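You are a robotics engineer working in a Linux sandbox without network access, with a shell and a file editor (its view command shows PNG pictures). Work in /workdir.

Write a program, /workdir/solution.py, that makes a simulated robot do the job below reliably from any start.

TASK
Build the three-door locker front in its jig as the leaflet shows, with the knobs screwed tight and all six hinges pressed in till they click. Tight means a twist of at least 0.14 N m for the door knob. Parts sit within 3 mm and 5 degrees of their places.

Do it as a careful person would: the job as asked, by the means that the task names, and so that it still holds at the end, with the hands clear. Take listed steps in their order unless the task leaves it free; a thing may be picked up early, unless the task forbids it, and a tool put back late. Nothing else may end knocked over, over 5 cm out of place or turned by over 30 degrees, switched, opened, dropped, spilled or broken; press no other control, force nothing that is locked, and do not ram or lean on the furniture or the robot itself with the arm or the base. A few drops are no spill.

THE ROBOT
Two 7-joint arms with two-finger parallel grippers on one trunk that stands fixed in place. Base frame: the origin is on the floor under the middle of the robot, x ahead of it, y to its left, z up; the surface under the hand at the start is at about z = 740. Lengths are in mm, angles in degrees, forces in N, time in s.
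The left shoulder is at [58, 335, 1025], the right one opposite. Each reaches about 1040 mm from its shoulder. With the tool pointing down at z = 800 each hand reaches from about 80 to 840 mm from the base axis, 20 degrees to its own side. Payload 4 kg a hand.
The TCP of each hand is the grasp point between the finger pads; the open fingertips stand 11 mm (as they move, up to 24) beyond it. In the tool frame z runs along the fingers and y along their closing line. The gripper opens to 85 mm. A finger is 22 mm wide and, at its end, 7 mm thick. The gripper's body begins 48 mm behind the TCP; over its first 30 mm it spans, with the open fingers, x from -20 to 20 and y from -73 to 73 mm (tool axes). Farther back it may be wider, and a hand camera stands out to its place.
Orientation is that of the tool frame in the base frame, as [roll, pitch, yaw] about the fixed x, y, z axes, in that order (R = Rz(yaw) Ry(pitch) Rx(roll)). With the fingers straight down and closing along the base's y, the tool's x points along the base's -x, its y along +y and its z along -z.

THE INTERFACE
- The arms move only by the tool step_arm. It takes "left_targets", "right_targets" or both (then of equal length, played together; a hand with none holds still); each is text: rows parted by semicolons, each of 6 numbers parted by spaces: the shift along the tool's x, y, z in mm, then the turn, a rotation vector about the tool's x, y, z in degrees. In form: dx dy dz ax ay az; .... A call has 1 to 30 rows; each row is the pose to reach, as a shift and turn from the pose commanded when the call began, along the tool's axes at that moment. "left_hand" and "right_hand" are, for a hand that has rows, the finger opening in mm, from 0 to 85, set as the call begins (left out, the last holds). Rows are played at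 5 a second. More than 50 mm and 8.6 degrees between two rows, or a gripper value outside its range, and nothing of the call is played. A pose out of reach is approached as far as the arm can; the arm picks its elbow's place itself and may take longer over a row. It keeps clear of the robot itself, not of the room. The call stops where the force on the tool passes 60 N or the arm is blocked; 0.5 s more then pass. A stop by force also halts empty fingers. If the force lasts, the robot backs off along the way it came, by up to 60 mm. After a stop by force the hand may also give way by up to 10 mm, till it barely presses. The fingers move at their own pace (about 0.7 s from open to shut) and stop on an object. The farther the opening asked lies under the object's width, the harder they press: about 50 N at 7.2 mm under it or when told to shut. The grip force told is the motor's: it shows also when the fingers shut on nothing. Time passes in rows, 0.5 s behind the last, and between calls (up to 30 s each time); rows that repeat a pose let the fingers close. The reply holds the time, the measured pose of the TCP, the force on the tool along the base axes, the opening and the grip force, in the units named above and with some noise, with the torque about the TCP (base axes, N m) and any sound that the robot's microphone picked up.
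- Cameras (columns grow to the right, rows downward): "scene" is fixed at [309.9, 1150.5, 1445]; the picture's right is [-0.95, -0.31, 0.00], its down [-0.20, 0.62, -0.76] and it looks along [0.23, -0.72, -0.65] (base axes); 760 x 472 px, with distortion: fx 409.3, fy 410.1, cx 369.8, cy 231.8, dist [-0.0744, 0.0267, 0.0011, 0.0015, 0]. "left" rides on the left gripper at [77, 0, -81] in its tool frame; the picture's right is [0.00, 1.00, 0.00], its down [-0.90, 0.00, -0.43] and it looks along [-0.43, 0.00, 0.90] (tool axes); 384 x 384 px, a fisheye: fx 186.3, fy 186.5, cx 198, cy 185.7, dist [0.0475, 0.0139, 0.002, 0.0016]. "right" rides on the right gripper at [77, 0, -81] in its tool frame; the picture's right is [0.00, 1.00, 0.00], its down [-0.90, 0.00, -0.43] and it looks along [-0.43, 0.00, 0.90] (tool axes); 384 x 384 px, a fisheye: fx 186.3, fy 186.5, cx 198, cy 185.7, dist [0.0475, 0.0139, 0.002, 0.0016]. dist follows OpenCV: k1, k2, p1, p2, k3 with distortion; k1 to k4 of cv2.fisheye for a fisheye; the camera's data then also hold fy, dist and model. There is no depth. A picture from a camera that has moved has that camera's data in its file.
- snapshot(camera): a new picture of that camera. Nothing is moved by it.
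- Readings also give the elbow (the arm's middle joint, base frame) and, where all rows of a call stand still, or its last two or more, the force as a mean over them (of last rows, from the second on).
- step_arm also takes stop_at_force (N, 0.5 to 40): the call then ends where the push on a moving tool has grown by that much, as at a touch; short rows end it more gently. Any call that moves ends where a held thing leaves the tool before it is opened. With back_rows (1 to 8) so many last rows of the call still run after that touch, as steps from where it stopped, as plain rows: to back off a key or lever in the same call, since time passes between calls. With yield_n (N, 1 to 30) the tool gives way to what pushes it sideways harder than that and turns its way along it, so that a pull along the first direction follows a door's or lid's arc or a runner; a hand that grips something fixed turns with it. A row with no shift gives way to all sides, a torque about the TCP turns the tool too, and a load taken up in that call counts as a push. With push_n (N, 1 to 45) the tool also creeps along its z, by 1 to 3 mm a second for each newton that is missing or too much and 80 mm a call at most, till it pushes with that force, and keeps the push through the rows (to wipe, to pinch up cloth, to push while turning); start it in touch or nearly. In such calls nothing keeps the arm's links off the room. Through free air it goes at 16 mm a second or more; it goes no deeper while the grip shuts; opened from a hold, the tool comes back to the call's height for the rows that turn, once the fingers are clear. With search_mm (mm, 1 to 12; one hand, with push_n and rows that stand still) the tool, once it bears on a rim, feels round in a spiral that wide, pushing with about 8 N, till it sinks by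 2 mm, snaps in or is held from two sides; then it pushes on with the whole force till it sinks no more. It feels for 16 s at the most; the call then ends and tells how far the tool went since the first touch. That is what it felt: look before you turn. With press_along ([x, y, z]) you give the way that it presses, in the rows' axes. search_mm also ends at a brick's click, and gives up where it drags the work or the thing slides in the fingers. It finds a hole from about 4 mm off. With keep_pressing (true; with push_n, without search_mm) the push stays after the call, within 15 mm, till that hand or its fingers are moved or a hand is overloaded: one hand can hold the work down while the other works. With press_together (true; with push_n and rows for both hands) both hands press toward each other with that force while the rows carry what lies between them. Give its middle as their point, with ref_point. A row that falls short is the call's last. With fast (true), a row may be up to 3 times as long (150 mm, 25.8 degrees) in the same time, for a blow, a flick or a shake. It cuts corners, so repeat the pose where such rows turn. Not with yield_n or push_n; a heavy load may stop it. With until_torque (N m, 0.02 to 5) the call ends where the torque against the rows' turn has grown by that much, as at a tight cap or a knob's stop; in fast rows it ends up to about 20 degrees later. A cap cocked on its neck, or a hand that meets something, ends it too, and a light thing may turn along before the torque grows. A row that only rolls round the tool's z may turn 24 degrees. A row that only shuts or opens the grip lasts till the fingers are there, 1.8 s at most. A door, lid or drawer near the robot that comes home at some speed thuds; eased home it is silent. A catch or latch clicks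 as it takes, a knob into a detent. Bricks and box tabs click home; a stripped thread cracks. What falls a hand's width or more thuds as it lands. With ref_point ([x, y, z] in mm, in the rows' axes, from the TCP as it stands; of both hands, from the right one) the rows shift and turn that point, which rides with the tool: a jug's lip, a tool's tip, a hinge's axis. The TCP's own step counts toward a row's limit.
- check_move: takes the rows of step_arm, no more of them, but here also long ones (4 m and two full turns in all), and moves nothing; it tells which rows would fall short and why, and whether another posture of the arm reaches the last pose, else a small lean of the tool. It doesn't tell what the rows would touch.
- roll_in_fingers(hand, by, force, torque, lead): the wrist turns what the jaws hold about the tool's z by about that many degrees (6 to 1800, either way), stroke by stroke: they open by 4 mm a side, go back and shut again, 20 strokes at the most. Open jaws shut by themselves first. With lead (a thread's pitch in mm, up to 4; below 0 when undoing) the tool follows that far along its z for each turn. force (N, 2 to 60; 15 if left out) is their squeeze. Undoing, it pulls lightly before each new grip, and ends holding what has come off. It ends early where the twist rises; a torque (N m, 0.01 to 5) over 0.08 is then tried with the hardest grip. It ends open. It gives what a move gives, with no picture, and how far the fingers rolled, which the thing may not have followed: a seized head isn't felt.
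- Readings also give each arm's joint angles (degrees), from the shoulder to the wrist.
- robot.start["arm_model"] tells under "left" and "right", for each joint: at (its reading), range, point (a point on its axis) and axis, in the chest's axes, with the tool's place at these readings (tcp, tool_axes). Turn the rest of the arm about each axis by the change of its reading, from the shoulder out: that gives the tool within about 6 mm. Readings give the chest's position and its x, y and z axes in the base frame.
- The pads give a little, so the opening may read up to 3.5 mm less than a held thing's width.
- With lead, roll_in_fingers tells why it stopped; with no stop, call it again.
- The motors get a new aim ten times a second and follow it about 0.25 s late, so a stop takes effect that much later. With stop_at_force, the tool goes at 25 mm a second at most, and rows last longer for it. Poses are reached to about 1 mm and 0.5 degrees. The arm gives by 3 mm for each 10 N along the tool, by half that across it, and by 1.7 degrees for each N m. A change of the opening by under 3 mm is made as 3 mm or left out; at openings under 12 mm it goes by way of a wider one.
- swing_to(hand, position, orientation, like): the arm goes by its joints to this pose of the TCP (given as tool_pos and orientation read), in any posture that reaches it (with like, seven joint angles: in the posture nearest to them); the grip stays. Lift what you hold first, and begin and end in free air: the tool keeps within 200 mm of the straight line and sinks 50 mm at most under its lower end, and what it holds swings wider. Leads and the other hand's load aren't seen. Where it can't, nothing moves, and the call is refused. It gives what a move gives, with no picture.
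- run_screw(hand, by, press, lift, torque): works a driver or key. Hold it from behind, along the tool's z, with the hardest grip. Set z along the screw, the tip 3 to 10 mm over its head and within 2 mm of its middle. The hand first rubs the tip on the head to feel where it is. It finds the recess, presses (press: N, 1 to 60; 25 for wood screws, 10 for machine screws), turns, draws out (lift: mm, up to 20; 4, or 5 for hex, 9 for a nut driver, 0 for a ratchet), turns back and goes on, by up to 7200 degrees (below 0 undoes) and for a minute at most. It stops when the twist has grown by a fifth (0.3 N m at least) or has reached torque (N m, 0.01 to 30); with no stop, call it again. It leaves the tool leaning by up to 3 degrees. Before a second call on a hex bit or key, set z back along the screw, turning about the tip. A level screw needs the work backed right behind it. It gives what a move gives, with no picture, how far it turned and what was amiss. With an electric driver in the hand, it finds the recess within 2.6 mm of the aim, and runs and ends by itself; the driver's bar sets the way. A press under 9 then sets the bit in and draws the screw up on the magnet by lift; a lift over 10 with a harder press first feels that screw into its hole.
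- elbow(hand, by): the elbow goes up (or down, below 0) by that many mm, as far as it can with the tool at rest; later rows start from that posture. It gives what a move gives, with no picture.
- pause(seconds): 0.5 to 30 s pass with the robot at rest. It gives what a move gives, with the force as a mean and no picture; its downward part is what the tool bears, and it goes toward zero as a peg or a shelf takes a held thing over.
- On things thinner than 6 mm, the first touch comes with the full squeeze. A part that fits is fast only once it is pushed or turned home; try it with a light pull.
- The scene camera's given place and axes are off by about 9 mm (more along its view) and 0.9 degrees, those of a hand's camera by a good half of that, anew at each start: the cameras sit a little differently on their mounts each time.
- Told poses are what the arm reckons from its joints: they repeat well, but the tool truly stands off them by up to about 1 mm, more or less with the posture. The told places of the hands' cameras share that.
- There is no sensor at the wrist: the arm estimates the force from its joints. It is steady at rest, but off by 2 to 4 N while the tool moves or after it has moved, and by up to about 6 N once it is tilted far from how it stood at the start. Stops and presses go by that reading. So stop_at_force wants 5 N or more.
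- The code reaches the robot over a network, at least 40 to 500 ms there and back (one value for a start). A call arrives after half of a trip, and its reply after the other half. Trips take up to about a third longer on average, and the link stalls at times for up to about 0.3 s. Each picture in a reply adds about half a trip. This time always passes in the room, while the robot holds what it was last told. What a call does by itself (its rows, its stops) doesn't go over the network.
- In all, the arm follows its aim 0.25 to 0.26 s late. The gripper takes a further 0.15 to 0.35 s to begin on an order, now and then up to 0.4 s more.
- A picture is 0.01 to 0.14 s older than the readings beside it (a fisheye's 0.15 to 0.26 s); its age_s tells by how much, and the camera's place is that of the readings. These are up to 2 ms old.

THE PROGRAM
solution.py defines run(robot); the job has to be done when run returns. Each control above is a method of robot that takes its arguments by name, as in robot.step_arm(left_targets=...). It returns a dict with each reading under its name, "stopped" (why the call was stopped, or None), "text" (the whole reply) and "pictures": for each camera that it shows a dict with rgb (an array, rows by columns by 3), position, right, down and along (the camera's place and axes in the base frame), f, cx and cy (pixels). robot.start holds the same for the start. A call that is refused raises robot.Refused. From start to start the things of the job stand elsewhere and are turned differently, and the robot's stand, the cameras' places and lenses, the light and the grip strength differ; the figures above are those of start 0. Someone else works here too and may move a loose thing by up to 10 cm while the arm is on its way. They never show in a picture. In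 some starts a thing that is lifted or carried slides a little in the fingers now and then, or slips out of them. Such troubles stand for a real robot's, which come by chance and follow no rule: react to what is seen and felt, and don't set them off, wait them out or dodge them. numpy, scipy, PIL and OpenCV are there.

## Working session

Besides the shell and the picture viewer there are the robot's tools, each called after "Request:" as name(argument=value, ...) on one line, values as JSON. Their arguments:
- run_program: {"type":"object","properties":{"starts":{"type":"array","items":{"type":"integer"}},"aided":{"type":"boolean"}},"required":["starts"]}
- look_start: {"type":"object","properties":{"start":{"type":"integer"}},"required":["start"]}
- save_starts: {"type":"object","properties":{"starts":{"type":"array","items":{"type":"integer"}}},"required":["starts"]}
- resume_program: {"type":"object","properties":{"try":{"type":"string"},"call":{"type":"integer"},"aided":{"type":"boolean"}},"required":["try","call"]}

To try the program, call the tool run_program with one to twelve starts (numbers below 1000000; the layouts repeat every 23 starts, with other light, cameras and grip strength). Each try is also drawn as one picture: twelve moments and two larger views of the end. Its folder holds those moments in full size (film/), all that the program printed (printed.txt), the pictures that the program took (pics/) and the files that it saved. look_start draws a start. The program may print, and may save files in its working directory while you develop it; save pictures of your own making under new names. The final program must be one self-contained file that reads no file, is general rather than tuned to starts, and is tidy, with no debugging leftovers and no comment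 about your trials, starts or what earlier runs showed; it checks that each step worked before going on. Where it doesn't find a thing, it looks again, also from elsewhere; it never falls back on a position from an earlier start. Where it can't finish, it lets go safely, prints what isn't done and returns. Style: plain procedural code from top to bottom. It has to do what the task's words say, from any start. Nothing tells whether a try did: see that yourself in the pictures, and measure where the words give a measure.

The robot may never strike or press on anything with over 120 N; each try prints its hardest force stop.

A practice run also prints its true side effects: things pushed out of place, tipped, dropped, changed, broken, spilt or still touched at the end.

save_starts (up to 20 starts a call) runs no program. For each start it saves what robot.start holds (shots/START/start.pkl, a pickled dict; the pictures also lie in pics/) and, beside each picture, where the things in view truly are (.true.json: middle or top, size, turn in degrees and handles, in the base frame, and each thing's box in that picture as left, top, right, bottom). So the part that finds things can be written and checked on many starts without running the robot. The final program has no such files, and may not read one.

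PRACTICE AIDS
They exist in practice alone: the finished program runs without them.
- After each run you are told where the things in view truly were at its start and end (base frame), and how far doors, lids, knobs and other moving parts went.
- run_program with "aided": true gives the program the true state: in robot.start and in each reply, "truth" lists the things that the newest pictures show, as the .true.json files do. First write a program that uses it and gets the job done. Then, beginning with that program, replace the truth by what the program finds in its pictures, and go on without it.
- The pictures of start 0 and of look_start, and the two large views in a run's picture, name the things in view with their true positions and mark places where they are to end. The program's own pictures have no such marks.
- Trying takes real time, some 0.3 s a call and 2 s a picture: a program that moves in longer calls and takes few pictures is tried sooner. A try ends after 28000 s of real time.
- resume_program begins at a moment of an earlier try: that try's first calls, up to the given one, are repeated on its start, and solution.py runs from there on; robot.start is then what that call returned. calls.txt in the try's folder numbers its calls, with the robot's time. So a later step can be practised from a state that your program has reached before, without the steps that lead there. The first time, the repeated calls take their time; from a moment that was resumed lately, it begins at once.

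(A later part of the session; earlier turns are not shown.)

```bash
cd /workdir && cat src/45_tumbled.py src/50_plan.py
```

```text
# --------------------------------------------------------------------- small parts in any pose

def body_of(kind):
    return np.vstack([points for points, _ in PIECES[kind]])


def lowest(kind, pose):
    return carried(pose, body_of(kind))[:, 2].min()


def set_on(kind, pose, floor):
    return shifted(pose, dz=floor - lowest(kind, pose))


def likeness(views, kind, pose):
    """How well a small part at this pose matches the black in the views, from 0 to 1."""
    common, total = 0.0, 1.0
    for view in views:
        camera = camera_of(view)
        centre = pixels(view, pose[:3, 3], camera).round()
        drawn = np.zeros((303, 303), np.uint8)
        for points, black in PIECES[kind][::1 if carried(inv(pose), camera[:3, 3])[2] > 0 else -1]:
            outline = cv2.convexHull(((pixels(view, carried(pose, points), camera) - centre) * 3 + 151.5).astype(np.int32))
            cv2.fillConvexPoly(drawn, outline, 255 * black)
        drawn = cv2.resize(drawn, (101, 101), interpolation=cv2.INTER_AREA)
        seen, clear = (cv2.getRectSubPix(image, drawn.shape, centre) for image in (colour_maps(view)["black"], clear_pixels(view)))
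        near = (cv2.dilate(drawn, np.ones((11, 11))) > 0) & (clear > 0)
        drawn, seen = cv2.GaussianBlur(drawn, (0, 0), 0.7)[near] / 255, seen[near]
        common, total = common + np.minimum(drawn, seen).sum(), total + np.maximum(drawn, seen).sum()
    return common / total


def match(views, kind, pose, sizes, axes=range(6)):
    """Shifts and turns a small part along the base's axes, in ever smaller steps, to fit the views."""
    best = likeness(views, kind, pose)
    for size in sizes:
        before = -1
        while best > before + 0.002:
            before = best
            for axis, sign in product(axes, (1, -1)):
                step = np.eye(6)[axis] * sign * size
                trial = frame(pose[:3, 3] + step[:3], turn(4 * step[3:]) @ pose[:3, :3])
                trial[2, 3] += max(TABLE - lowest(kind, trial), 0)
                pose, best = best_of([(pose, best), (trial, likeness(views, kind, trial))])
    return pose, best


def match_any_rest(views, kind, rough):
    """Fits a small part to views of several sides: at rest on a level face in any way, or else leaning."""
    place = match(views, kind, rough, (8, 4, 2), (0, 1, 2))[0]
    floor, results = floor_under(place), []
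    for rest in RESTS[kind]:
        yaws = (0,) if kind == "knob" and rest[1] % 180 == 0 else range(0, 360, 30)
        poses = [set_on(kind, frame(place[:3, 3], turn((0, 0, yaw)) @ turn(rest)), floor) for yaw in yaws]
        if kind == "hinge" and not any(rest):
            poses += [shifted(pose, dz=-9) for pose in poses if floor > BOARD]
        tried = sorted((match(views, kind, pose, (4,), (0, 1)) for pose in poses), key=lambda result: -result[1])
        results += [match(views, kind, pose, (2, 1, 0.5), (0, 1, 5)) for pose, _ in tried[:3]]
    results.sort(key=lambda result: -result[1])
    leaning, share = best_of(match(views, kind, pose, (2, 1, 0.5)) for pose, _ in results[:4])
    return best_of([results[0], (leaning, share - 0.06)])


# ------------------------------------------------------------------------------------ planning

BY_HEAD, BY_KNUCKLE, BY_LEAVES = (46, 30, 23), (46, 32, 24), (55, 42, 34)


def hand_points(opening):
    """Points all over the gripper, its camera and the wrist, in the tool frame."""
    boxes = gripper_boxes(opening) + [((38, 98), (-24, 24), (-125, -66)), ((-45, 45), (-45, 45), (-300, -140))]
    return np.vstack([box_points(*box, 12 if box[2][1] > 0 else 40) for box in boxes])


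def part_points(kind, margin=0):
    """Points on the part's foot, in its own frame."""
    x, y = np.array(SHAPES[kind]["size"]) / 2 + margin
    return box_points((-x, x), (-y, y), [-SHAPES[kind]["depth"]] * 2, 20)


def grip_at(pose, fingers, cost, firm):
    """fingers holds the opening on the way in, the width that is held and the opening that squeezes.

    The pose is the tool's in the part's frame. Only a firm grip will do for fitting the part.
    """
    return dict(zip(("opening", "width", "squeeze"), fingers), pose=pose, cost=cost, firm=firm, give=3,
                wrist=carried(pose, (0, 0, -WRIST_TO_TCP)))


def make_grip(at, depth, angles, fingers, cost, firm=True):
    """The fingertips straddle the place at and go down to the depth, both in the part's frame."""
    pose = tool_pose((0, 0, 0), *angles)
    tips = carried(pose, [(x, side * (fingers[0] / 2 + 7), tip_length(fingers[1])) for x in (-11, 11) for side in (-1, 1)])
    pose[:3, 3] = np.r_[at - tips[:, :2].mean(0), depth - tips[:, 2].min()]
    return grip_at(pose, fingers, cost, firm)


def grips_of(kind):
    if kind == "door":
        return [make_grip((STUD_X, 0), 1, (yaw, pitch), (24, 4.5, 0), abs(pitch))
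                for yaw in (90, 270) for pitch in (0, 8, -8, 16, 24)]
    if kind == "hinge":
        return ([make_grip((0, 0), -0.7, (yaw, pitch), BY_KNUCKLE, abs(pitch), pitch < 20)
                 for yaw in (0, 180) for pitch in (0, 6, -8, 12, 18, 30)]
                + [make_grip((0, y), -3.5, (yaw, pitch), BY_LEAVES, 4 + abs(pitch))
                   for yaw in (90, 270) for y in (-3, 3) for pitch in (0, 8, -8, 15, -15)])
    if kind == "knob":
        return [make_grip((0, 0), -10.5 - pitch / 7, (yaw, pitch), BY_HEAD, pitch, pitch == 0)
                for yaw in range(0, 360, 30) for pitch in (0, 15, 30, 42)]
    grips = []
    for yaw, pitch in product((90, 270), (0, 8, -10, 16, 24, 32, 40)):
        for y in (0, -30, 30, -60, 60) if kind == "stile" else (0, -25, 25):
            cost = abs(pitch) / 2 + abs(y) / 4
            grips.append(make_grip((0, y), -14, (yaw, pitch), (47, 36, 0), cost))
            grips.append(make_grip((0, y), -7.3, (yaw, pitch), (47, 36, 0), cost + 20, abs(pitch) < 12))
            for depth, roll in ((-16.5, 4), (-16.5, 8), (-7.5, 3), (-7.5, 6)) if kind == "stile" else ():
                grips += [make_grip((0, y), depth, (yaw, pitch, side * roll), (44, 36, 0), cost + 50 + 2 * depth + 5 * roll,
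                                    False) for side in (-1, 1)]
    return grips


def presses_of(kind):
    """Ways to set the shut fingertips on top of a part."""
    return [make_grip((0, 0), SHAPES[kind]["rise"], (yaw, pitch), (0, 0, 0), pitch + abs(wrap(yaw, 180)) / 30)
            for yaw in range(0, 360, 30) for pitch in (0, 5, 10, 18, 26, 34, 42, 48)]


def turning_grips_of(kind):
    """Grips on a small part from all around, with its middle in the pads' ends or corners."""
    lines = [(yaw, BY_HEAD) for yaw in range(0, 360, 30)]
    if kind == "hinge":
        lines = [(0, BY_KNUCKLE), (180, BY_KNUCKLE), (90, BY_LEAVES), (270, BY_LEAVES)]
    return [grip_at(tool_pose((0, 0, -1 if fingers == BY_LEAVES else 1.5), yaw, pitch)
                    @ level(aside, 0, deep - tip_length(fingers[1])), (fingers[1] + wider, *fingers[1:]),
                    60 + 2 * abs(aside) - 3 * deep - wider, False)
            for (yaw, fingers), pitch in product(lines, range(-180, 180, 10))
            for aside, deep, wider in ((0, 8, 14), (0, 3.5, 14), (0, 3.5, 7), (5, 5, 14), (-5, 5, 14), (8.5, 2.5, 14), (-8.5, 2.5, 14))]


def pinches_of(part):
    """Grips from straight above across a small part as it lies; it may shift as the fingers close."""
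    pose, grips = part["pose"], []
    body = carried(pose, body_of(part["kind"]))
    for yaw, x, depth, wider in product(range(0, 360, 15), (0, -5, 5), (1.5, 4), (12, 6)):
        base = level(*pose[:2, 3], body[:, 2].min(), yaw)
        across = carried(inv(base), body)[:, 1]
        fingers = (int(np.ptp(across) + wider), np.ptp(across), 0)
        pinch = make_grip((x, across.min() + fingers[1] / 2), depth, (0,), fingers, 0)["pose"]
        grips.append(dict(grip_at(inv(pose) @ base @ pinch, fingers, fingers[1] + abs(x) + depth - wider, False), give=22))
    return grips


def by_cost(grips):
    return [(hand, grip) for grip in sorted(grips, key=lambda grip: grip["cost"]) for hand in HANDS]


GRIPS = {kind: by_cost(grips_of(kind)) for kind in SHAPES}
PRESSES = {kind: by_cost(presses_of(kind)) for kind in SHAPES}
TURNING_GRIPS = {kind: by_cost(turning_grips_of(kind)) for kind in PIECES}
BODY = [hand_points(opening) for opening in range(86)]


def workable(part, pose, choices, spare=2):
    """Yields those choices of hand and grip that reach the part at this pose and have room there."""
    obstacles = solids(without=part)
    wrists = carried(pose, np.reshape([grip["wrist"] for _, grip in choices], (-1, 3)))
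    for (hand, grip), wrist in zip(choices, wrists):
        if wrist[2] > TABLE + 150 and ((wrist - SHOULDER[hand]) ** 2).sum() < REACH[1] ** 2:
            at = pose @ grip["pose"]
            if (reaches(hand, at, spare) and reaches(hand, shifted(at, dz=25), spare)
                    and clearance(carried(at, BODY[grip["opening"]]), obstacles) > (0.6 if spare else -0.4)):
                yield hand, grip


def alike(kind, pose):
    return [pose @ level(0, 0, 0, yaw) for yaw in SHAPES[kind]["turns"]]


def cheapest_move(how, part, choices, targets, spare=2):
    """Of choices that work where the part lies, the best for one of the targets; None if none works."""
    moves = []
    for target in targets:
        for hand, grip in islice(workable(part, target, choices, spare), 6):
            ends = [pose @ grip["pose"] for pose in (part["pose"], target)]
            twists, yaws = zip(*(wrist_twist(hand, end) for end in ends))
            stretch = max(np.linalg.norm(wrist_from_shoulder(hand, end)) for end in ends)
            cost = grip["cost"] + abs(yaws[1] - yaws[0]) / 25 + stretch / 100 + max(abs(t - 180) for t in twists) / 60
            moves.append(dict(how=how, part=part, hand=hand, grip=grip, target=target, cost=cost + gap(*ends) / 100))
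    return min(moves, key=lambda found: found["cost"], default=None)


def lies_free(kind, pose, margin, obstacles):
    """Whether a part at this pose lies on the bench, or wholly on the board, with this margin around it."""
    x, y = (carried(pose, part_points(kind, margin) * (0.7 if kind in PIECES else 0.5)) - state["jig"][:3, 3]).T[:2]
    area = carried(pose, part_points(kind, margin) + 4 * UP)
    return (BENCH[0] + 12 < x.min() and x.max() < BENCH[1] and BENCH[2] + 30 < y.min() and y.max() < BENCH[3] - 30
            and (area[0, 2] < BOARD or outside(area, state["jig"], JIG["size"]).max() < 0) and clearance(area, obstacles) > 0)


def free_spots(part, margin=28):
    """Yields poses in which the part would lie flat and free, the nearest first."""
    kind, obstacles = part["kind"], solids(without=part)
    places = bench_grid(TABLE)[::10, ::13].reshape(-1, 3)
    yaws = (0,) if kind == "knob" else range(0, 360, 30 if kind in ("stile", "hinge") else 90)
    for place in sorted(places, key=lambda place: np.linalg.norm(place - part["pose"][:3, 3])):
        floor = BOARD if outside(place, state["jig"], JIG["size"]) < 0 else TABLE
        for yaw in sorted(yaws, key=lambda yaw: abs(wrap(yaw - yaw_of(part["pose"])))):
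            spot = level(*place[:2], floor + SHAPES[kind]["depth"], yaw)
            if lies_free(kind, spot, 12 if kind == "door" else margin, obstacles):
                yield spot


def landings(kind, spot):
    """The poses in which a part may come to rest when it is let go upright; a hinge tips off its pegs."""
    return [nudged(spot, (0, 0, 0, side * 33, 0, 0)) for side in (-1, 1)] if kind == "hinge" else [spot]


def relay_move(part, home=None):
    """A move to a free spot from which a firm grip takes the part home, or else off the jig; None if there is none."""
    kind = part["kind"]
    choices = list(islice(workable(part, part["pose"], GRIPS[kind]), 30))
    if tumbled(part):
        steep = [(hand, grip) for hand, grip in TURNING_GRIPS[kind] if grip["pose"][2, 2] < -0.49]
        choices += workable(part, part["pose"], steep)
    firm = [(hand, grip) for hand, grip in GRIPS[kind] if grip["firm"] and grip["cost"] < 13]
    spots = free_spots(part)
    if home is None:
        spots = (spot for spot in spots if floor_under(spot, part) == TABLE)
    else:
        firm = [choice for pose in alike(kind, home) for choice in islice(workable(part, pose, firm), 24)]
    spots = (spot for spot in spots if all(any(workable(part, pose, firm, 20)) for pose in landings(kind, spot)))
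    for spot in islice(spots, 300) if choices and firm else ():
        found = cheapest_move("relay", part, choices, alike(kind, spot) if kind == "knob" else [spot], 6)
        if found:
            return found
    return None


def turnings(part, pose, spare=2):
    """Ways to turn a tumbled part at this pose toward upright: hand, grip and the pitch to set it down with."""
    ways, enough = [], 82 if tilt_of(pose) > 100 else 5
    for hand, grip in workable(part, pose, TURNING_GRIPS[part["kind"]], spare):
        slant = 180 - tilt_of(pose @ grip["pose"])
        for pitch in range(-40, 61, 10):
            tilt = tilt_of(tool_pose((0, 0, 0), 0, pitch) @ inv(grip["pose"]))
            if tilt < enough:
                ways.append((max(tilt, 65) + (slant + abs(pitch) + grip["cost"]) / 4, hand, grip, pitch))
    return [way[1:] for way in sorted(ways, key=lambda way: way[0])]


def turn_move(part):
    """A move that turns a tumbled part, or brings it to where there is room for that; None if there is none."""
    if not tumbled(part):
        return None
    kind, pose = part["kind"], part["pose"]
    spots = (spot for spot in free_spots(part, 50) if yaw_of(spot) == 0 and any(workable(part, spot, GRIPS[kind][:2], 30)))
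    spots = list(islice(spots, 0, 24, 3))

    def set_down(spot, axes):
        return [set_on(kind, frame(spot[:3, 3], turn((0, 0, yaw)) @ axes[:3, :3]), floor_under(spot, part))
                for yaw in range(0, 360, 30)]

    for (hand, grip, pitch), spot in product(turnings(part, pose)[:30], spots):
        targets = set_down(spot, tool_pose((0, 0, 0), 0, pitch) @ inv(grip["pose"]))
        found = cheapest_move("relay", part, [(hand, grip)], targets, 25)
        if found:
            return found
    choices = list(islice(workable(part, pose, by_cost(pinches_of(part))), 40))
    for target in [target for spot in spots for target in set_down(spot, pose)] if choices else ():
        found = cheapest_move("relay", part, choices, [target], 10)
        if found and len(turnings(part, target, 25)) > 1:
            return found
    return None


def drag_move(part):
    """A slide over the bench that brings a part within reach of a grip; None if there is none."""
    kind, obstacles, moves = part["kind"], solids(without=part), []
    presses = list(workable(part, part["pose"], PRESSES[kind]))
    for angle in range(90, 271, 15) if presses else ():
        for length in range(8, 200, 8):
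            target = shifted(part["pose"], *heading(angle) * length)
            if not lies_free(kind, target, 4, obstacles):
                break
            choice = next(workable(part, target, GRIPS[kind], 5), None)
            found = choice and cheapest_move("drag", part, presses, [target])
            if found:
                moves.append(dict(found, cost=choice[1]["cost"] + length / 4))
    return min(moves, key=lambda found: found["cost"], default=None)


def overlap(part, kind, pose):
    """Whether a part reaches over the place that a part of this kind has at this pose."""
    return outside(carried(pose, part_points(kind)), part["pose"], SHAPES[part["kind"]]["size"]).min() < 2


def lies_in(part, home):
    limits = (3, 3, 6 if part["kind"] == "knob" else 3.5 if part["kind"] == "hinge" else 2, 5, 5, 16)
    return any((abs(between(pose, part["pose"])) < limits).all() for pose in alike(part["kind"], home))


def in_the_way(part, home):
    """A loose part that lies over this one or over the home, or None. The part itself may hide its home."""
    kind = part["kind"]
    for other in state["parts"]:
        if other is part:
            foot = lowest(kind, part["pose"]) if kind in PIECES else part["pose"][2, 3] - 18
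            hinders = foot > BOARD + 2 and overlap(part, kind, home) and not lies_in(part, home)
        else:
            above = other["pose"][2, 3] > part["pose"][2, 3] + 5
            hinders = not other["placed"] and (above and overlap(other, kind, part["pose"]) or overlap(other, kind, home))
        if hinders:
            return other
    return None


def next_move(kind, homes):
    """The next move toward filling the homes with the loose parts of this kind."""
    firm = [(hand, grip) for hand, grip in GRIPS[kind] if grip["firm"]]
    plans, costs = [], []
    for part in loose(kind):
        choices = list(workable(part, part["pose"], firm))
        for home in homes:
            found, obstacle = cheapest_move("fit", part, choices, alike(kind, home)), in_the_way(part, home)
            plans.append((part, home, found, obstacle))
            costs.append((found["cost"] if found else 60 + gap(part["pose"], home) / 100)
                         + 100 * bool(obstacle) - 200 * lies_in(part, home))
    rows, columns = linear_sum_assignment(np.reshape(costs, (-1, len(homes))))
    for k in sorted(rows * len(homes) + columns, key=lambda k: costs[k]):
        part, home, found, obstacle = plans[k]
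        if obstacle:
            found = relay_move(obstacle) or turn_move(obstacle) or obstacle is part and found
        else:
            found = found or relay_move(part, home) or turn_move(part) or drag_move(part)
        if found:
            return dict(found, home=home)
    raise Trouble(f"no {kind} is within reach of a grip")


def route(hand, goal, points, obstacles):
    """Goals for a way to the goal that keeps the points, which ride on the tool, clear of things."""
    start = tool(hand)
    first, last = tool_angles(hand, start), tool_angles(hand, goal)
    hub = (490, np.clip((start[1, 3] + goal[1, 3]) / 2, *sorted(SIDE[hand] * np.array((-50, 600)))))
    detours = ([], [(start[:2, 3], first[:1]), (goal[:2, 3], last[:1])], [(hub, first), (hub, last)])
    best, best_room = None, -np.inf
    wanted = min(16, *(clearance(carried(end, points), obstacles) - 2 for end in (start, goal)))
    for rise, detour in sorted(product((0, 15, 30, 50, 80, 120, 170, 230), range(3)), key=lambda way: way[0] + 35 * way[1]):
        z = max(start[2, 3], goal[2, 3]) + rise
        goals = [tool_pose((*place, z), *angles) for place, angles in detours[detour]]
        goals = [frame((*start[:2, 3], z), start[:3, :3]), *goals, frame((*goal[:2, 3], z), goal[:3, :3])]
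        goals = [within_reach(hand, pose) for pose in goals] + [goal]
        goals = [pose for pose, before in zip(goals, [start] + goals) if abs(between(before, pose)).max() > 0.5] or [goal]
        poses = path(hand, goals, 25)
        room = min(clearance(carried(pose, points), obstacles) for pose in poses)
        if min(wrist_bend(hand, pose) for pose in poses) < min(3, wrist_bend(hand, start) - 1):
            room = min(room, wanted - 0.5, 3)
        if room > best_room:
            best, best_room = goals, room
        if room >= wanted:
            break
    if best_room < min(wanted, 3) - 3:
        raise Trouble(f"the {hand} hand has no clear way")
    return best
```

```bash
cd /workdir && cat src/60_handle.py src/70_survey.py
```

```text
# ------------------------------------------------------------------------------------ handling

PARKING = {"left": tool_pose((400, 730, 950), 180), "right": tool_pose((420, -580, 950), 180)}

# How far a held part may be off along and about the tool's axes.
SLACK = {"door": (4, 0.5, 2, 3, 3, 6), "hinge": (4, 0.5, 1.5, 1, 6, 1)}
BAR_SLACK = (6, 0.5, 2, 1.5, 3, 0.5)


def travel(hand, goal, opening=None, hold=0):
    """Brings the hand and its load to the goal, after the other hand has made room."""
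    other = HANDS[hand == "left"]
    if goal is not PARKING[hand] and gap(tool(other), PARKING[other]) > 10:
        travel(other, PARKING[other])
    load = state["load"] if state["load"] and state["load"]["hand"] == hand else None
    if not load:
        unwind(hand)
    points = BODY[int(np.clip(max(read(hand, "width"), opening or 0), 0, 85))]
    if load:
        kind = load["part"]["kind"]
        points = np.vstack([points, carried(load["in_hand"], body_of(kind) if kind in PIECES else part_points(kind))])
    goals = route(hand, within_reach(hand, goal), points, solids(without=load and load["part"]))
    move(hand, *goals, opening=opening, pace=25 if load else 40, hold=hold)


def rise(hand, by=35):
    move(hand, within_reach(hand, shifted(tool(hand), dz=by)), pace=15)


def step_back():
    """How much farther off to look from, so that a look after a setback is not the same again."""
    return 20 * (state["setbacks"] % 3)


def look(hand, point, height, yaw):
    """A picture from this height over the point, or from as near to there as the hand gets."""
    poses, height = [], height + step_back()
    for pitch in (0, 8, -12, 16, 24, -24):
        pose = tool_pose((0, 0, 0), yaw, pitch)
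        pose[:3, 3] = point + height * UP - carried(pose, CAMERA_MOUNT[:3, 3]) - np.r_[heading(yaw) * height / 8, 0]
        reached = within_reach(hand, pose)
        poses.append((reached, 1000 * reaches(hand, reached) - round(gap(pose, reached))))
    pose = best_of(poses)[0]
    while pose[2, 3] < 1060 and clearance(carried(pose, BODY[85]), solids()) < 8:
        pose = within_reach(hand, shifted(pose, dz=15))
    travel(hand, pose, 70, hold=2)
    return picture(hand)


def inspect(hand, part, grip):
    """Measures the part and its neighbours from above. Returns whether the grip still fits."""
    kind, before = part["kind"], part["pose"]
    travel(hand, nudged(before @ grip["pose"], (0, 0, -70 - step_back(), 0, 0, 0)), 60, hold=2)
    view = picture(hand)
    if tumbled(part):
        pose, share = match(without_small_parts([view], but=part), kind, before, (4, 2, 1, 0.5), (0, 1, 5))
    else:
        pose, share = measure([view], kind, before, resting_heights(kind, before, part))
    note("inspect", kind, between(before, pose), share)
    view["dbg"] = (kind, pose)
    if share < 0.55:
        raise Trouble(f"a {kind} is not where it was")
    part["pose"] = pose
    for other in state["parts"]:
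        beside = outside(pose[:3, 3], other["pose"], SHAPES[other["kind"]]["size"]) < 70
        if beside and other is not part and not other["placed"] and not tumbled(other):
            near, share = fit([view], SHAPES[other["kind"]], other["pose"], (3, 3, 0, 0, 0, 1))
            other["pose"] = near if share > 0.8 else other["pose"]
    return gap(before, pose) < 10 and any(workable(part, pose, [(hand, grip)], 0))


def squared(kind, in_hand, grip):
    """The part's pose in the tool frame once the pads have centred it and turned it square to them."""
    if kind not in ("door", "knob"):
        across = in_hand[:3, np.argmax(abs(in_hand[1, :2]))]
        square = Rotation.align_vectors([(0, np.sign(across[1]), 0)], [across])[0].as_matrix()
        pivot = frame((0, 0, tip_length(grip["width"]) - 6))
        in_hand = pivot @ frame(axes=square) @ inv(pivot) @ in_hand
    return shifted(in_hand, dy=-carried(in_hand, (STUD_X * (kind == "door"), 0, 0 if kind in PIECES else -3))[1])


def grasp(hand, part, grip):
    """Closes the fingers on the part."""
    kind, at = part["kind"], part["pose"] @ grip["pose"]
    move(hand, within_reach(hand, at @ level(0, 0, -26)), opening=grip["opening"], pace=15, hold=1)
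    if feel(hand, at) and np.linalg.norm(between(tool(hand), at)[:3]) > 2:
        raise Trouble(f"the fingers met something at a {kind}")
    set_fingers(hand, grip["squeeze"])
    note("take", kind, between(at, tool(hand)), read(hand, "width"))
    state["load"] = dict(hand=hand, part=part, grip=grip, in_hand=squared(kind, inv(tool(hand)) @ part["pose"], grip))
    if not still_held():
        raise Trouble(f"the fingers missed a {kind}")


def lift():
    """Lifts the load a little and sees how a large one sits in the fingers."""
    hand, part = state["load"]["hand"], state["load"]["part"]
    kind = part["kind"]
    if feel(hand, within_reach(hand, shifted(tool(hand), dz=30)), 14, 6) or not still_held():
        raise Trouble(f"a {kind} did not come up with the fingers")
    if kind == "door" and part["pose"][2, 3] > BLOCK_TOP + 14 and outside(part["pose"][:3, 3], state["jig"], JIG["size"]) > 0:
        state["fixtures"].append((part["pose"] @ level(0, 0, -18), (100, 100)))
    if kind not in PIECES:
        check_load()


def held_pose():
    return tool(state["load"]["hand"]) @ state["load"]["in_hand"]


def tool_for(pose, above=0.0):
    """Where the tool must be for its load to be this far above the pose."""
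    return shifted(pose, dz=above) @ inv(state["load"]["in_hand"])


def still_held():
    load = state["load"]
    return load and -load["grip"]["give"] < read(load["hand"], "width") - load["grip"]["width"] < 3


def check_load():
    """Measures anew how the load sits in the fingers, which hide a knob too much for that."""
    load = state["load"]
    hand, kind = load["hand"], load["part"]["kind"]
    play(hand, [tool(hand)] * 2)
    if not still_held():
        raise Trouble(f"a {kind} slipped out of the fingers")
    if kind != "knob":
        views, pivot = [picture(hand)], inv(load["in_hand"]) @ level(0, 0, 18)
        shape, slack = aloft(SHAPES[kind]), np.array(SLACK.get(kind, BAR_SLACK))
        fits = [fit(views, shape, held_pose(), slack, (4, 2, 1.5), pivot)]
        if fits[0][1] < 0.82:
            fits += [fit(views, shape, held_pose(), 2 * slack, (span, 6, 4, 2, 1.5), pivot) for span in (8, 16)]
        pose, share = best_of(fits)
        note("load", kind, between(held_pose(), pose), share)
        views[0]["dbg"] = (kind, pose)
        if share < 0.55:
            raise Trouble(f"a {kind} does not sit in the fingers as it should")
        load["in_hand"] = inv(tool(hand)) @ pose


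def release():
    """Opens the fingers and draws the hand back."""
    load = state["load"]
    load["part"]["pose"] = held_pose()
    set_fingers(load["hand"], load["grip"]["opening"])
    state["load"] = None
    rise(load["hand"])


def lay_down(target):
    """Sets the load down where it can lie free."""
    hand, part = state["load"]["hand"], state["load"]["part"]
    unsteady = part["kind"] == "hinge" or tumbled(part)
    travel(hand, tool_for(target, 25))
    feel(hand, tool_for(target, -6), 5, 2)
    note("laid", between(target, held_pose()))
    release()
    part.update(pose=flattened(part["pose"], target[2, 3]), lost=unsteady)


def touch_top(hand, part, press):
    """Sets the shut fingertips on top of the part."""
    at = part["pose"] @ press["pose"]
    travel(hand, shifted(at, dz=15), 0, hold=3)
    feel(hand, shifted(at, dz=-8), 6, 2)
    return tool(hand)[2, 3] - at[2, 3]


def drag(hand, part, press, target):
    """Slides a part that lies too far off for a grip nearer, under the fingertips."""
    if abs(touch_top(hand, part, press)) > 5:
        raise Trouble(f"the fingertips missed a {part['kind']}")
    way = target[:2, 3] - part["pose"][:2, 3]
    count = int(min(np.linalg.norm(way) / 5 + 1, 26))
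    start = tool(hand)
    push(hand, 8, [start] * 3 + [shifted(start, *way * k / count) for k in range(1, count + 1)])
    note("dragged", way, tool(hand)[:3, 3] - start[:3, 3], read(hand, "wrist_force"))
    part.update(pose=shifted(part["pose"], *(tool(hand) - start)[:2, 3]), lost=True)
    rise(hand)


def let_go():
    """After a setback: sets a load down safely, and gets the hands off whatever they touch."""
    load = state["load"]
    if still_held() and gap(held_pose(), load["part"]["pose"]) + abs(held_pose() - load["part"]["pose"])[2, 3] > 6:
        part, choice = load["part"], [(load["hand"], load["grip"])]
        spots = (spot for spot in free_spots(part) if any(workable(part, spot, choice)))
        try:
            lay_down(part["pose"] if gap(held_pose(), part["pose"]) < 25 else next(spots, part["pose"]))
        except Trouble:
            if still_held():
                feel(load["hand"], shifted(tool(load["hand"]), dz=TABLE - held_pose()[2, 3]), 6, 4)
    if state["load"]:
        load["part"]["pose"], state["load"] = held_pose(), None
    for hand in HANDS:
        if tool(hand)[2, 3] < 850:
            set_fingers(hand, max(read(hand, "width") + 10, 24))
            play(hand, [shifted(tool(hand), dz=10 * k) for k in range(1, 6)])


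def unwind(hand):
    """Brings an arm whose shoulder, elbow or wrist has flipped over back into its usual posture."""
    joints = read(hand, "joint angles")
    if min(joints[[1, 5]]) < -2 or abs(joints[0]) > 125 or max(abs(joints[[2, 4]])) > 95:
        note("UNWIND", hand, joints)
        play(hand, [shifted(tool(hand), dz=max(1030 - tool(hand)[2, 3], 0) * k / 8) for k in range(1, 9)])
        order("swing_to", hand=hand, position=[450, SIDE[hand] * 335, 1080], orientation=[180, 0, 0], like=[0, 20, 0, 85, 0, 75, 0])


# ------------------------------------------------------------------------------ looking around

SURVEY = {"right": ((445, -230, 0), (700, -200, 15)),
          "left": ((445, 230, 0), (700, 250, 15), (640, 640, 15), (445, 680, 0))}

# The camera's place over a door, and the tool's yaw, pitch and roll.
CALIBRATION = (((-35, 35, 125), (90, 0, 0)), ((35, -35, 200), (90, 12, 0)), ((0, 0, 110), (135, -22, 0)),
               ((30, -40, 115), (180, 0, 0)), ((-30, 0, 150), (180, -12, 20)), ((-35, -30, 120), (270, 0, 0)),
               ((20, 35, 170), (270, -15, -12)))


def survey(hand):
    views = []
    for x, y, pitch in SURVEY[hand]:
        travel(hand, tool_pose((x, y, 1040), 180, pitch), 85, hold=2)
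        views.append(picture(hand))
    return views


def calibrate(hand, overview):
    """Finds how the camera sits on the hand, from pictures of a door. Returns those pictures."""
    points = grid_points((200, 900, -600, 1000), BLOCK_TOP + 18, 3)
    doors = find_rectangles(top_view(overview, ["orange"], points), points, (147, 157), range(-45, 45, 3), 3, 0.6)
    if not doors:
        raise Trouble("no door is to be seen")
    door = min((pose for pose, _ in doors), key=lambda pose: np.linalg.norm(pose[:3, 3] - SHOULDER[hand]))
    views = []
    for (x, y, z), (yaw, pitch, roll) in CALIBRATION:
        pose = tool_pose((0, 0, 0), SIDE[hand] * yaw, pitch, roll)
        pose[:3, 3] = door[:3, 3] + (x, SIDE[hand] * y, z) - carried(pose, CAMERA_MOUNT[:3, 3])
        if reaches(hand, pose):
            move(hand, pose, hold=2)
            views.append(picture(hand))
    rise(hand, 100)
    for yaw in (0, 90) if len(views) > 3 else ():
        share = fit(views, BARE_DOOR, door @ level(0, 0, 0, yaw), (20, 20, 6, 3, 3, 5), (16, 8, 3, 1.5), mount=True)[1]
        note("calibrate", hand, share, state["mount"][hand])
        if share > 0.85:
            return views
        state["mount"][hand] = np.zeros(6)
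    raise Trouble(f"the {hand} camera could not be calibrated")


def find_jig(views):
    points = grid_points((250, 950, -350, 870), BOARD, 3)
    found = find_rectangles(top_view(views, ["brown"], points), points, JIG["size"], np.arange(-6, 6.1, 0.5), 1, 0.3)
    if not found:
        raise Trouble("the jig is not to be seen")
    state["jig"] = found[0][0]


def get_to_know_the_bench():
    state.update(parts=[], fixtures=[], mount={hand: np.zeros(6) for hand in HANDS},
                 cast={hand: np.zeros(2) for hand in HANDS})
    views = []
    for hand in ("right", "left"):
        overview = survey(hand)
        balance_white(overview[:2])
        views += overview + calibrate(hand, overview)
    find_jig(views)
    take_stock(views)
    for kind in SHAPES:
        while missing(kind) and find_among(views, kind, state["jig"]):
            pass


def look_down_on(point, height, asides=((0, 0),)):
    """Pictures of this place by the hand that is nearer to it, from over it or from aside."""
    hand = min(HANDS, key=lambda name: np.linalg.norm(point - SHOULDER[name]))
    x, y, _ = point - SHOULDER[hand]
    yaw = 180 + np.degrees(np.arctan2(y, x))
    return [look(hand, point + turn((0, 0, yaw)) @ (*aside, 0) * height, height, yaw) for aside in asides]


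def examine(kind, rough):
    """The pose of a part and how well it fits, from close pictures of three sides."""
    views = look_down_on(rough[:3, 3], 135 if kind in PIECES else 200, ((-0.25, 0.7), (0.15, 0), (-0.25, -0.7)))
    if kind in PIECES:
        pose, share = match_any_rest(without_small_parts(views), kind, rough)
        if kind == "hinge" and share > 0.7 and 8 < tilt_of(pose) < 50:
            edged, agreement = fit(views, SHAPES[kind], pose, (2, 2, 2, 4, 4, 4), (3, 2, 1.5))
            note("edged", between(pose, edged), agreement)
            pose = edged if agreement > 0.8 else pose
    else:
        near = [pose for pose, _ in candidates(views, kind) if gap(pose, rough) < 60]
        pose, share = best_of(recognise(views, kind, guess) for guess in near[:1] + [rough])
    views[1]["dbg"] = (kind, pose)
    note("examined", kind, rough[:2, 3], pose[:3, 3], tilt_of(pose), share)
    return pose, share


def find_among(views, kind, near):
    """Examines what may be a missing part in the views, the nearest first. Returns whether one was found."""
    before = missing(kind)
    for rough, _ in sorted(candidates(views, kind), key=lambda found: gap(found[0], near) - 500 * found[1]):
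        if missing(kind) == before:
            pose, share = examine(kind, rough)
            if share > 0.7:
                add_part(kind, pose)
    return missing(kind) < before


def search_for(kind, near):
    """Looks for a missing part: near a given place, from high up, and then closely all over the bench."""
    if find_among(look_down_on(np.r_[near[:2, 3], TABLE], 270), kind, near):
        return
    if not find_among(survey("right") + survey("left"), kind, near):
        places = [(x, y * np.sign(x), 0) for x in (-170, 20, 200) for y in (-520, -260, 0, 260, 520)]
        find_among([view for place in carried(state["jig"], places) for view in look_down_on(place, 250)], kind, near)


def find_lost_parts():
    for lost in [part for part in state["parts"] if part["lost"]]:
        state["parts"] = [part for part in state["parts"] if part is not lost]
        search_for(lost["kind"], lost["pose"])
```

```bash
cd /workdir && cat src/80_build.py; ls dev runs; cat dev/mk.py dev/full.py dev/devtail.py dev/ctx.sh dev/e9.py
```

```text
# ------------------------------------------------------------------------------------- the job

# In the leaflet's order: the homes on the jig, and the height over them at which a part enters.
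HOMES = {
    "plain rail": ([(-RAIL_X, 0, 18)], 11),
    "drilled rail": ([(RAIL_X, 0, 18)], 11),
    "stile": ([(0, y, 18, 90) for y in NOTCHES], 18),
    "door": ([(0, y, 18) for y in BAYS], 18),
    "knob": ([(STUD_X, y, 38) for y in BAYS], 11),
    "hinge": ([(74.5, bay + y, 22.5) for bay in BAYS for y in HINGE_Y], 7.5),
}
KNOB_TORQUE = 0.28
PATIENCE = 14                           # moves and setbacks that one part may take


def homes_of(kind):
    return [state["jig"] @ level(*place) for place in HOMES[kind][0]]


def landmarks(view, shape, home, places):
    """Where the marks that should lie at these places around a home truly are."""
    found = []
    for place in places:
        mark = level(*(home[:2, 3] + state["jig"][:2, :2] @ place), FRAME_TOP, yaw_of(state["jig"]))
        mark, share = fit([view], shape, mark, (3, 3, 0, 0, 0, 0), (4, 2.5, 1.5, 1.5))
        note("mark", mark[:2, 3] - home[:2, 3], share)
        if share < 0.45:
            raise Trouble("the place for a part is not to be seen")
        found.append(mark[:2, 3])
    return np.array(found)


def true_seat(kind, hand, grip, target):
    """The target, corrected by a close look at what the part has to fit into."""
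    yaw, centre, jig = tool_angles(hand, target @ grip["pose"])[0], target[:3, 3], state["jig"]
    if kind == "stile":
        near, far = landmarks(look(hand, centre, 170, yaw), NOTCH, target, ((-RAIL_X, 0), (RAIL_X, 0)))
    elif kind == "hinge":
        near, far = landmarks(look(hand, centre, 125, yaw), HOLE, target, ((-11.5, 0), (11.5, 0)))
    elif kind == "door":
        holes = [(RAIL_X + RAIL_HOLE_X, y) for y in HINGE_Y]
        far = landmarks(look(hand, centre + 60 * jig[:3, 0], 140, yaw), HOLE, target, holes).mean(0)
        near = far - 2 * holes[0][0] * jig[:2, 0]
    elif kind == "knob":
        door = level(*centre, yaw_of(jig)) @ level(-STUD_X, 0, -20)
        door, share = fit([look(hand, centre, 140, yaw)], SHAPES["door"], door, (3, 3, 0, 0, 0, 1))
        note("stud", carried(door, (STUD_X, 0, 20)) - centre, share)
        if share < 0.3:
            raise Trouble("the door for a knob is not to be seen")
        return frame(carried(door, (STUD_X, 0, 20)), target[:3, :3])
    else:
        views = [look(hand, carried(jig, (0, y, 0)), 175, yaw) for y in (290, -290)]
        seen, share = fit(views, JIG, jig, (4, 4, 0, 0, 0, 0.5), (8, 4, 2, 1.5))
        note("jig", seen[:3, 3], yaw_of(seen), between(jig, seen), share)
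        if share < 0.35:
            raise Trouble("the jig's edges are not to be seen")
        state["jig"] = seen
        return seen @ inv(jig) @ target
    askew = np.degrees(np.arctan2(*(far - near)[::-1])) - yaw_of(jig)
    return level(*(near + far) / 2, centre[2], yaw_of(target) + askew)


def lower_into(target):
    """Lowers the load into its seat, and feels around for the seat if it bears on a rim."""
    hand, kind = state["load"]["hand"], state["load"]["part"]["kind"]
    rim, enough = HOMES[kind][1], 7.5 if kind == "knob" else 2.2
    for twist in (0, 0.5, -0.5):
        travel(hand, tool_for(target, rim + 16))
        check_load()
        aim = target @ level(0, 0, 0, twist)
        move(hand, tool_for(aim, rim + 4), pace=15, hold=1, within=1)
        feel(hand, tool_for(aim, -2), 6, 2)
        note("down", between(target, held_pose()))
        if still_held() and held_pose()[2, 3] - target[2, 3] > enough:
            push(hand, 14, [tool(hand)] * 3, search_mm=5 if kind == "knob" else 3)
            note("search", between(target, held_pose()))
        if not still_held():
            raise Trouble(f"a {kind} slipped out of the fingers")
        if held_pose()[2, 3] - target[2, 3] < enough:
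            return
        rise(hand, 15)
    raise Trouble(f"a {kind} does not go into its place")


def square_up(target):
    """Turns a hinge that is in its holes about the peg in the rail, which draws the door into line."""
    hand, now = state["load"]["hand"], held_pose()
    peg = frame(now[:3, 3] + 11.5 * state["jig"][:3, 0])
    askew = wrap(yaw_of(target) - yaw_of(state["jig"]), 180)
    note("askew", askew, wrap(yaw_of(now) - yaw_of(state["jig"]), 180))
    if abs(askew) > 1.2:
        move(hand, peg @ level(0, 0, 0, -1.2 * askew) @ inv(peg) @ tool(hand), pace=5, hold=1)


def screw_tight(hand):
    """Turns the knob in the fingers until the twist has risen to the torque."""
    for _ in range(6):
        reply = order("roll_in_fingers", hand=hand, by=1800, torque=KNOB_TORQUE, lead=1)
        rep(hand, "roll")
        if "rose to the torque" in reply["text"]:
            return
    raise Trouble("a knob does not get tight")


def press_home(part):
    """Presses on a hinge's knuckle until it has clicked and does not pop out again when let go."""
    presses = islice(workable(part, part["pose"], PRESSES["hinge"]), 12)
    presses = sorted(presses, key=lambda choice: choice[1]["cost"] + 4 * (gap(tool(choice[0]), part["pose"]) > 250))
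    if not presses:
        raise Trouble("a hinge is out of reach")
    hand, press = presses[0]
    for attempt in range(6):
        pops = state["heard"].count("pop")
        height = touch_top(hand, part, press)
        if abs(height) > 5.5:
            raise Trouble("a hinge is not in its holes")
        push(hand, 45, [tool(hand)] * 10)
        if attempt and "snap" not in state["heard"]:
            play(hand, [shifted(tool(hand), dz=-3)] * 3)
        note("pressed", height, tool(hand)[2, 3] - (part["pose"] @ press["pose"])[2, 3], read(hand, "wrist_force"), state["heard"])
        rise(hand, 40)
        if (part["placed"] or "snap" in state["heard"]) and state["heard"].count("pop") == pops:
            note("stays", state["heard"])
            state["heard"] = ""
            return
    raise Trouble("a hinge does not click")


def go_over_hinges():
    """Presses every hinge once more, as fitting one may loosen its neighbour."""
    for part in sorted(state["parts"], key=lambda part: part["pose"][1, 3]):
        if part["kind"] == "hinge":
            press_home(part)


def check_seat(hand, part):
    """Looks whether the part lies flush in its place."""
    kind, target = part["kind"], part["pose"]
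    view = look(hand, target[:3, 3], 125 if kind in PIECES else 170, tool_angles(hand, tool(hand))[0])
    pose, share = fit([view], SHAPES[kind], target, (3, 3, 5, 0, 0, 0) if kind == "knob" else (3, 3, 5, 3, 3, 1))
    note("verify", kind, between(target, pose), share)
    view["dbg"] = (kind, pose)
    if share < 0.45 or gap(pose, target) > 4.5 or pose[2, 3] - target[2, 3] > (4 if kind in PIECES else 2.6):
        raise Trouble(f"a {kind} does not lie flush in its place")


def carry_out(how, part, hand, grip, target, **_):
    """Makes one planned move, unless a close look calls for a new plan."""
    kind = part["kind"]
    in_place = how == "fit" and lies_in(part, target)
    if how == "fit" and not in_place:
        target = true_seat(kind, hand, grip, target)
    if not inspect(hand, part, grip):
        return
    if how == "drag":
        return drag(hand, part, grip, target)
    if how == "relay":
        grasp(hand, part, grip)
        lift()
        return lay_down(target)
    if in_place:
        target = flattened(part["pose"], target[2, 3])
    if kind == "knob" or not in_place:
        grasp(hand, part, grip)
        if not in_place:
            lift()
            lower_into(target)
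        if kind == "knob":
            part["pose"] = held_pose()
            screw_tight(hand)
        if kind == "hinge":
            square_up(target)
        release()
    part["pose"] = target
    check_seat(hand, part)
    if kind == "hinge":
        press_home(part)
    part["placed"] = True


def install(kind):
    """Fits all parts of one kind. After a setback it lets go, finds the part anew and goes on."""
    homes, patience, upset = homes_of(kind), PATIENCE, False
    while homes:
        step, patience = None, patience - 1
        if patience < 0:
            raise Trouble(f"{len(homes)} of the {SHAPES[kind]['count']} {kind}s could not be fitted")
        try:
            if upset:
                let_go()
                upset = False
            find_lost_parts()
            if not loose(kind):
                search_for(kind, state["jig"])
            if not loose(kind):
                patience -= 4
                raise Trouble(f"no loose {kind} is to be seen")
            step = next_move(kind, homes)
            note("step", kind, step["how"], step["hand"], step["grip"]["cost"], step["part"]["pose"][:2, 3], step["target"][:2, 3], tilt_of(step["target"]))
            carry_out(**step)
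            if step["part"]["placed"]:
                homes, patience = [home for home in homes if home is not step["home"]], PATIENCE
                state["setbacks"] = 0
            mark(f"{kind}{len(homes)}")
        except Trouble as trouble:
            print(f"Setback: {trouble}.")
            note("SETBACK", trouble)
            for part in [step["part"]] if step else [] if upset else loose(kind):
                part["lost"] = True
            state["setbacks"] += 1
            upset = True


def run(robot):
    state.update(robot=robot, reading=robot.start, load=None, heard="", setbacks=0)
    to_do = list(HOMES)
    try:
        for last_chance in (False, False, True):
            try:
                get_to_know_the_bench()
                break
            except Trouble:
                if last_chance:
                    raise
        mark("known")
        while to_do:
            install(to_do[0])
            if to_do[0] == "hinge":
                go_over_hinges()
            to_do.pop(0)
        print("The locker front is built.")
    except Trouble as trouble:
        print(f"Stopped: {trouble}. Not done: {', '.join(kind + 's' for kind in to_do)}.")
    try:
        let_go()
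        for hand in HANDS:
            travel(hand, PARKING[hand])
    except Trouble as trouble:
        print(f"The hands are not parked: {trouble}.")
dev:
L.py
M7.pkl
bundle.py
c1.py
chkfind.py
chkplan.py
col.py
col2.py
common.py
crop.py
ctx.sh
devtail.py
e1.py
e10.py
e2.py
e3.py
e4.py
e5.py
e6.py
e7.py
e8.py
e9.py
ed.py
fit0.py
full.py
geo.py
joints.py
lib0.py
mk.py
names.py
prof.py
show.py
src_017
stock0.pkl
stock1.pkl
stock10.pkl
stock11.pkl
stock2.pkl
stock3.pkl
stock4.pkl
stock5.pkl
stock6.pkl
stock7.pkl
stock8.pkl
stock9.pkl
t0.py
t1.py
t10.py
t11.py
t2.py
t3.py
t4.py
t5.py
t6.py
t7.py
t8.py
t9.py
v1.py
v7.py
zoom.py

runs:
002_start1
004_start0
005_start0
006_start0
007_start0
008_start0
008_start23
010_start0
010_start1
010_start10
010_start11
010_start2
010_start3
010_start4
010_start5
010_start6
010_start7
010_start8
010_start9
011_start0
012_start0
013_start0
014_start0
014_start9
015_start0
015_start9
016_start0
017_start0
017_start11
017_start2
017_start3
017_start6
017_start9
018_start0
019_start0
020_start0
021_start0
022_start11
022_start13
022_start17
023_start12
023_start14
023_start15
023_start16
023_start18
023_start19
023_start20
023_start21
023_start22
023_start30
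023_start33
023_start40
"mk.py experiment [run mark] -> solution.py"
import sys,glob,pickle,zlib,base64
s=''.join(open(f).read() for f in sorted(glob.glob('/workdir/src/[0-9]*.py')))+open('/workdir/dev/devtail.py').read()
if len(sys.argv)>2:
    b=pickle.load(open(f'/workdir/runs/{sys.argv[2]}/log.pkl','rb'))['marks'][sys.argv[3]]
    s+=f'SAVED="{base64.b64encode(zlib.compress(b)).decode()}"\n'; print('resume at call',pickle.loads(b)['calls'])
s+=open(sys.argv[1]).read()
compile(s,'s','exec'); open('/workdir/solution.py','w').write(s)
QUIET = True
_run = run
def run(robot):
    try: _run(robot)
    finally: dump()


import pickle, time, traceback, base64, zlib
np.set_printoptions(suppress=True, precision=2, linewidth=200)
LOG = {'views': [], 'marks': {}, 'notes': []}
_picture = picture
def picture(hand):
    view = _picture(hand); LOG['views'].append(view); view['n'] = len(LOG['views']) - 1
    view['stack'] = [f.name for f in traceback.extract_stack()[-4:-1]]; view['t'] = state['reading']['t']
    return view
_order = order
def order(control, **arguments):
    if control != 'check_move': state['calls'] = state.get('calls', 0) + 1
    reply = _order(control, **arguments)
    if 'left_tool_pos' in reply:
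        h = arguments.get('hand') or ('left' if 'left_targets' in arguments else 'right')
        extra = [l[:200] for l in reply['text'].split('\n') if not l.startswith(('left_', 'right_', 'chest', 't:', 'left joints', 'right joints'))]
        LOG.setdefault('calls', []).append(f"{state['calls']} t{reply['t']:.0f} {traceback.extract_stack()[-5].name}/{traceback.extract_stack()[-4].name} {control[:4]} {h[0]} {read(h,'tool_pos')} {tool_angles(h,tool(h)).round()} r{np.linalg.norm(wrist_from_shoulder(h,tool(h))):.0f} J{read(h,'joint angles').round()} E{read(h,'elbow').round()} F{read(h,'wrist_force')} w{read(h,'width')} {extra or ''}")
    return reply
def plain_state():
    return {k: ({a: b for a, b in v.items() if a not in ('pictures', 'truth')} if k == 'reading' else v) for k, v in state.items() if k != 'robot'}
def mark(name):
    LOG['marks'][name] = pickle.dumps(plain_state())
QUIET = False
def note(*items):
    line = f"[{state.get('calls',0)} t{state['reading']['t']:.0f} v{len(LOG['views'])-1}] " + ' '.join(f'{v:.2f}' if isinstance(v, float) else str(v) for v in items)
    LOG['notes'].append(line)
    if not QUIET: print(line)
def dump():
    keep = lambda w: {k: v for k, v in w.items() if isinstance(k, str) and k not in ('maps', 'mask', 'masked')}
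    pickle.dump({'views': [keep(w) for w in LOG['views']], 'marks': LOG['marks'], 'state': plain_state()}, open('log.pkl', 'wb'))
    open('moves.txt', 'w').write('\n'.join(LOG.get('calls', [])) + '\n')
    open('notes.txt', 'w').write('\n'.join(LOG['notes']) + '\n')
def rep(h, tag=''):
    r = state['reading']; note(tag, r[h+'_tool_pos'], r[h+'_orientation'], 'F', r[h+'_wrist_force'], 'M', r[h+'_moment'], 'w', r[h+'_width'], [l[:400] for l in r['text'].split('\n') if not l.startswith(('left_', 'right_', 'chest', 't:', 'left joints', 'right joints'))])
def restore(robot):
    state.update(pickle.loads(zlib.decompress(base64.b64decode(SAVED)))); state.update(robot=robot)
    if 'left_tool_pos' in robot.start: state['reading'] = robot.start
_move = move
def move(hand, *goals, **k):
    try: _move(hand, *goals, **k)
    except Trouble:
        rep(hand, 'FAILED MOVE'); note(read(hand, 'joint angles'), 'goal', goals[-1][:3, 3], tool_angles(hand, goals[-1]), len(goals)); raise
#!/bin/bash
# ctx.sh RUN from to : notes and moves interleaved
( sed -E 's/^\[([0-9]+) /\1.5 [/' runs/$1/notes.txt | grep -v "FAILED MOVE\| goal \[" ; [ -z "$4" ] && sed -E 's/ r[0-9]+ J\[.*\] F/ F/; s/; the commanded pose.*//' runs/$1/moves.txt ) | awk -v a=$2 -v b=$3 '$1+0>=a && $1+0<=b' | sort -s -n -k1,1 | sed 's/  */ /g' | cut -c1-${W:-170}
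QUIET=True
def run(robot):
    restore(robot)
    for p in state['parts']: p['lost']=not p['placed'] and not (p['kind']=='hinge' and p['pose'][1,3]>-170)
    try:
        let_go()
        rep('right','unwound'); note(read('right','joint angles'))

        state['parts'].sort(key=lambda p:p['kind']!='hinge'); find_lost_parts(); mark('found'); install('knob'); install('hinge')
        let_go()
        for hand in HANDS: travel(hand, PARKING[hand])
    except Trouble as t: print('STOP',t)
    finally: dump()
```

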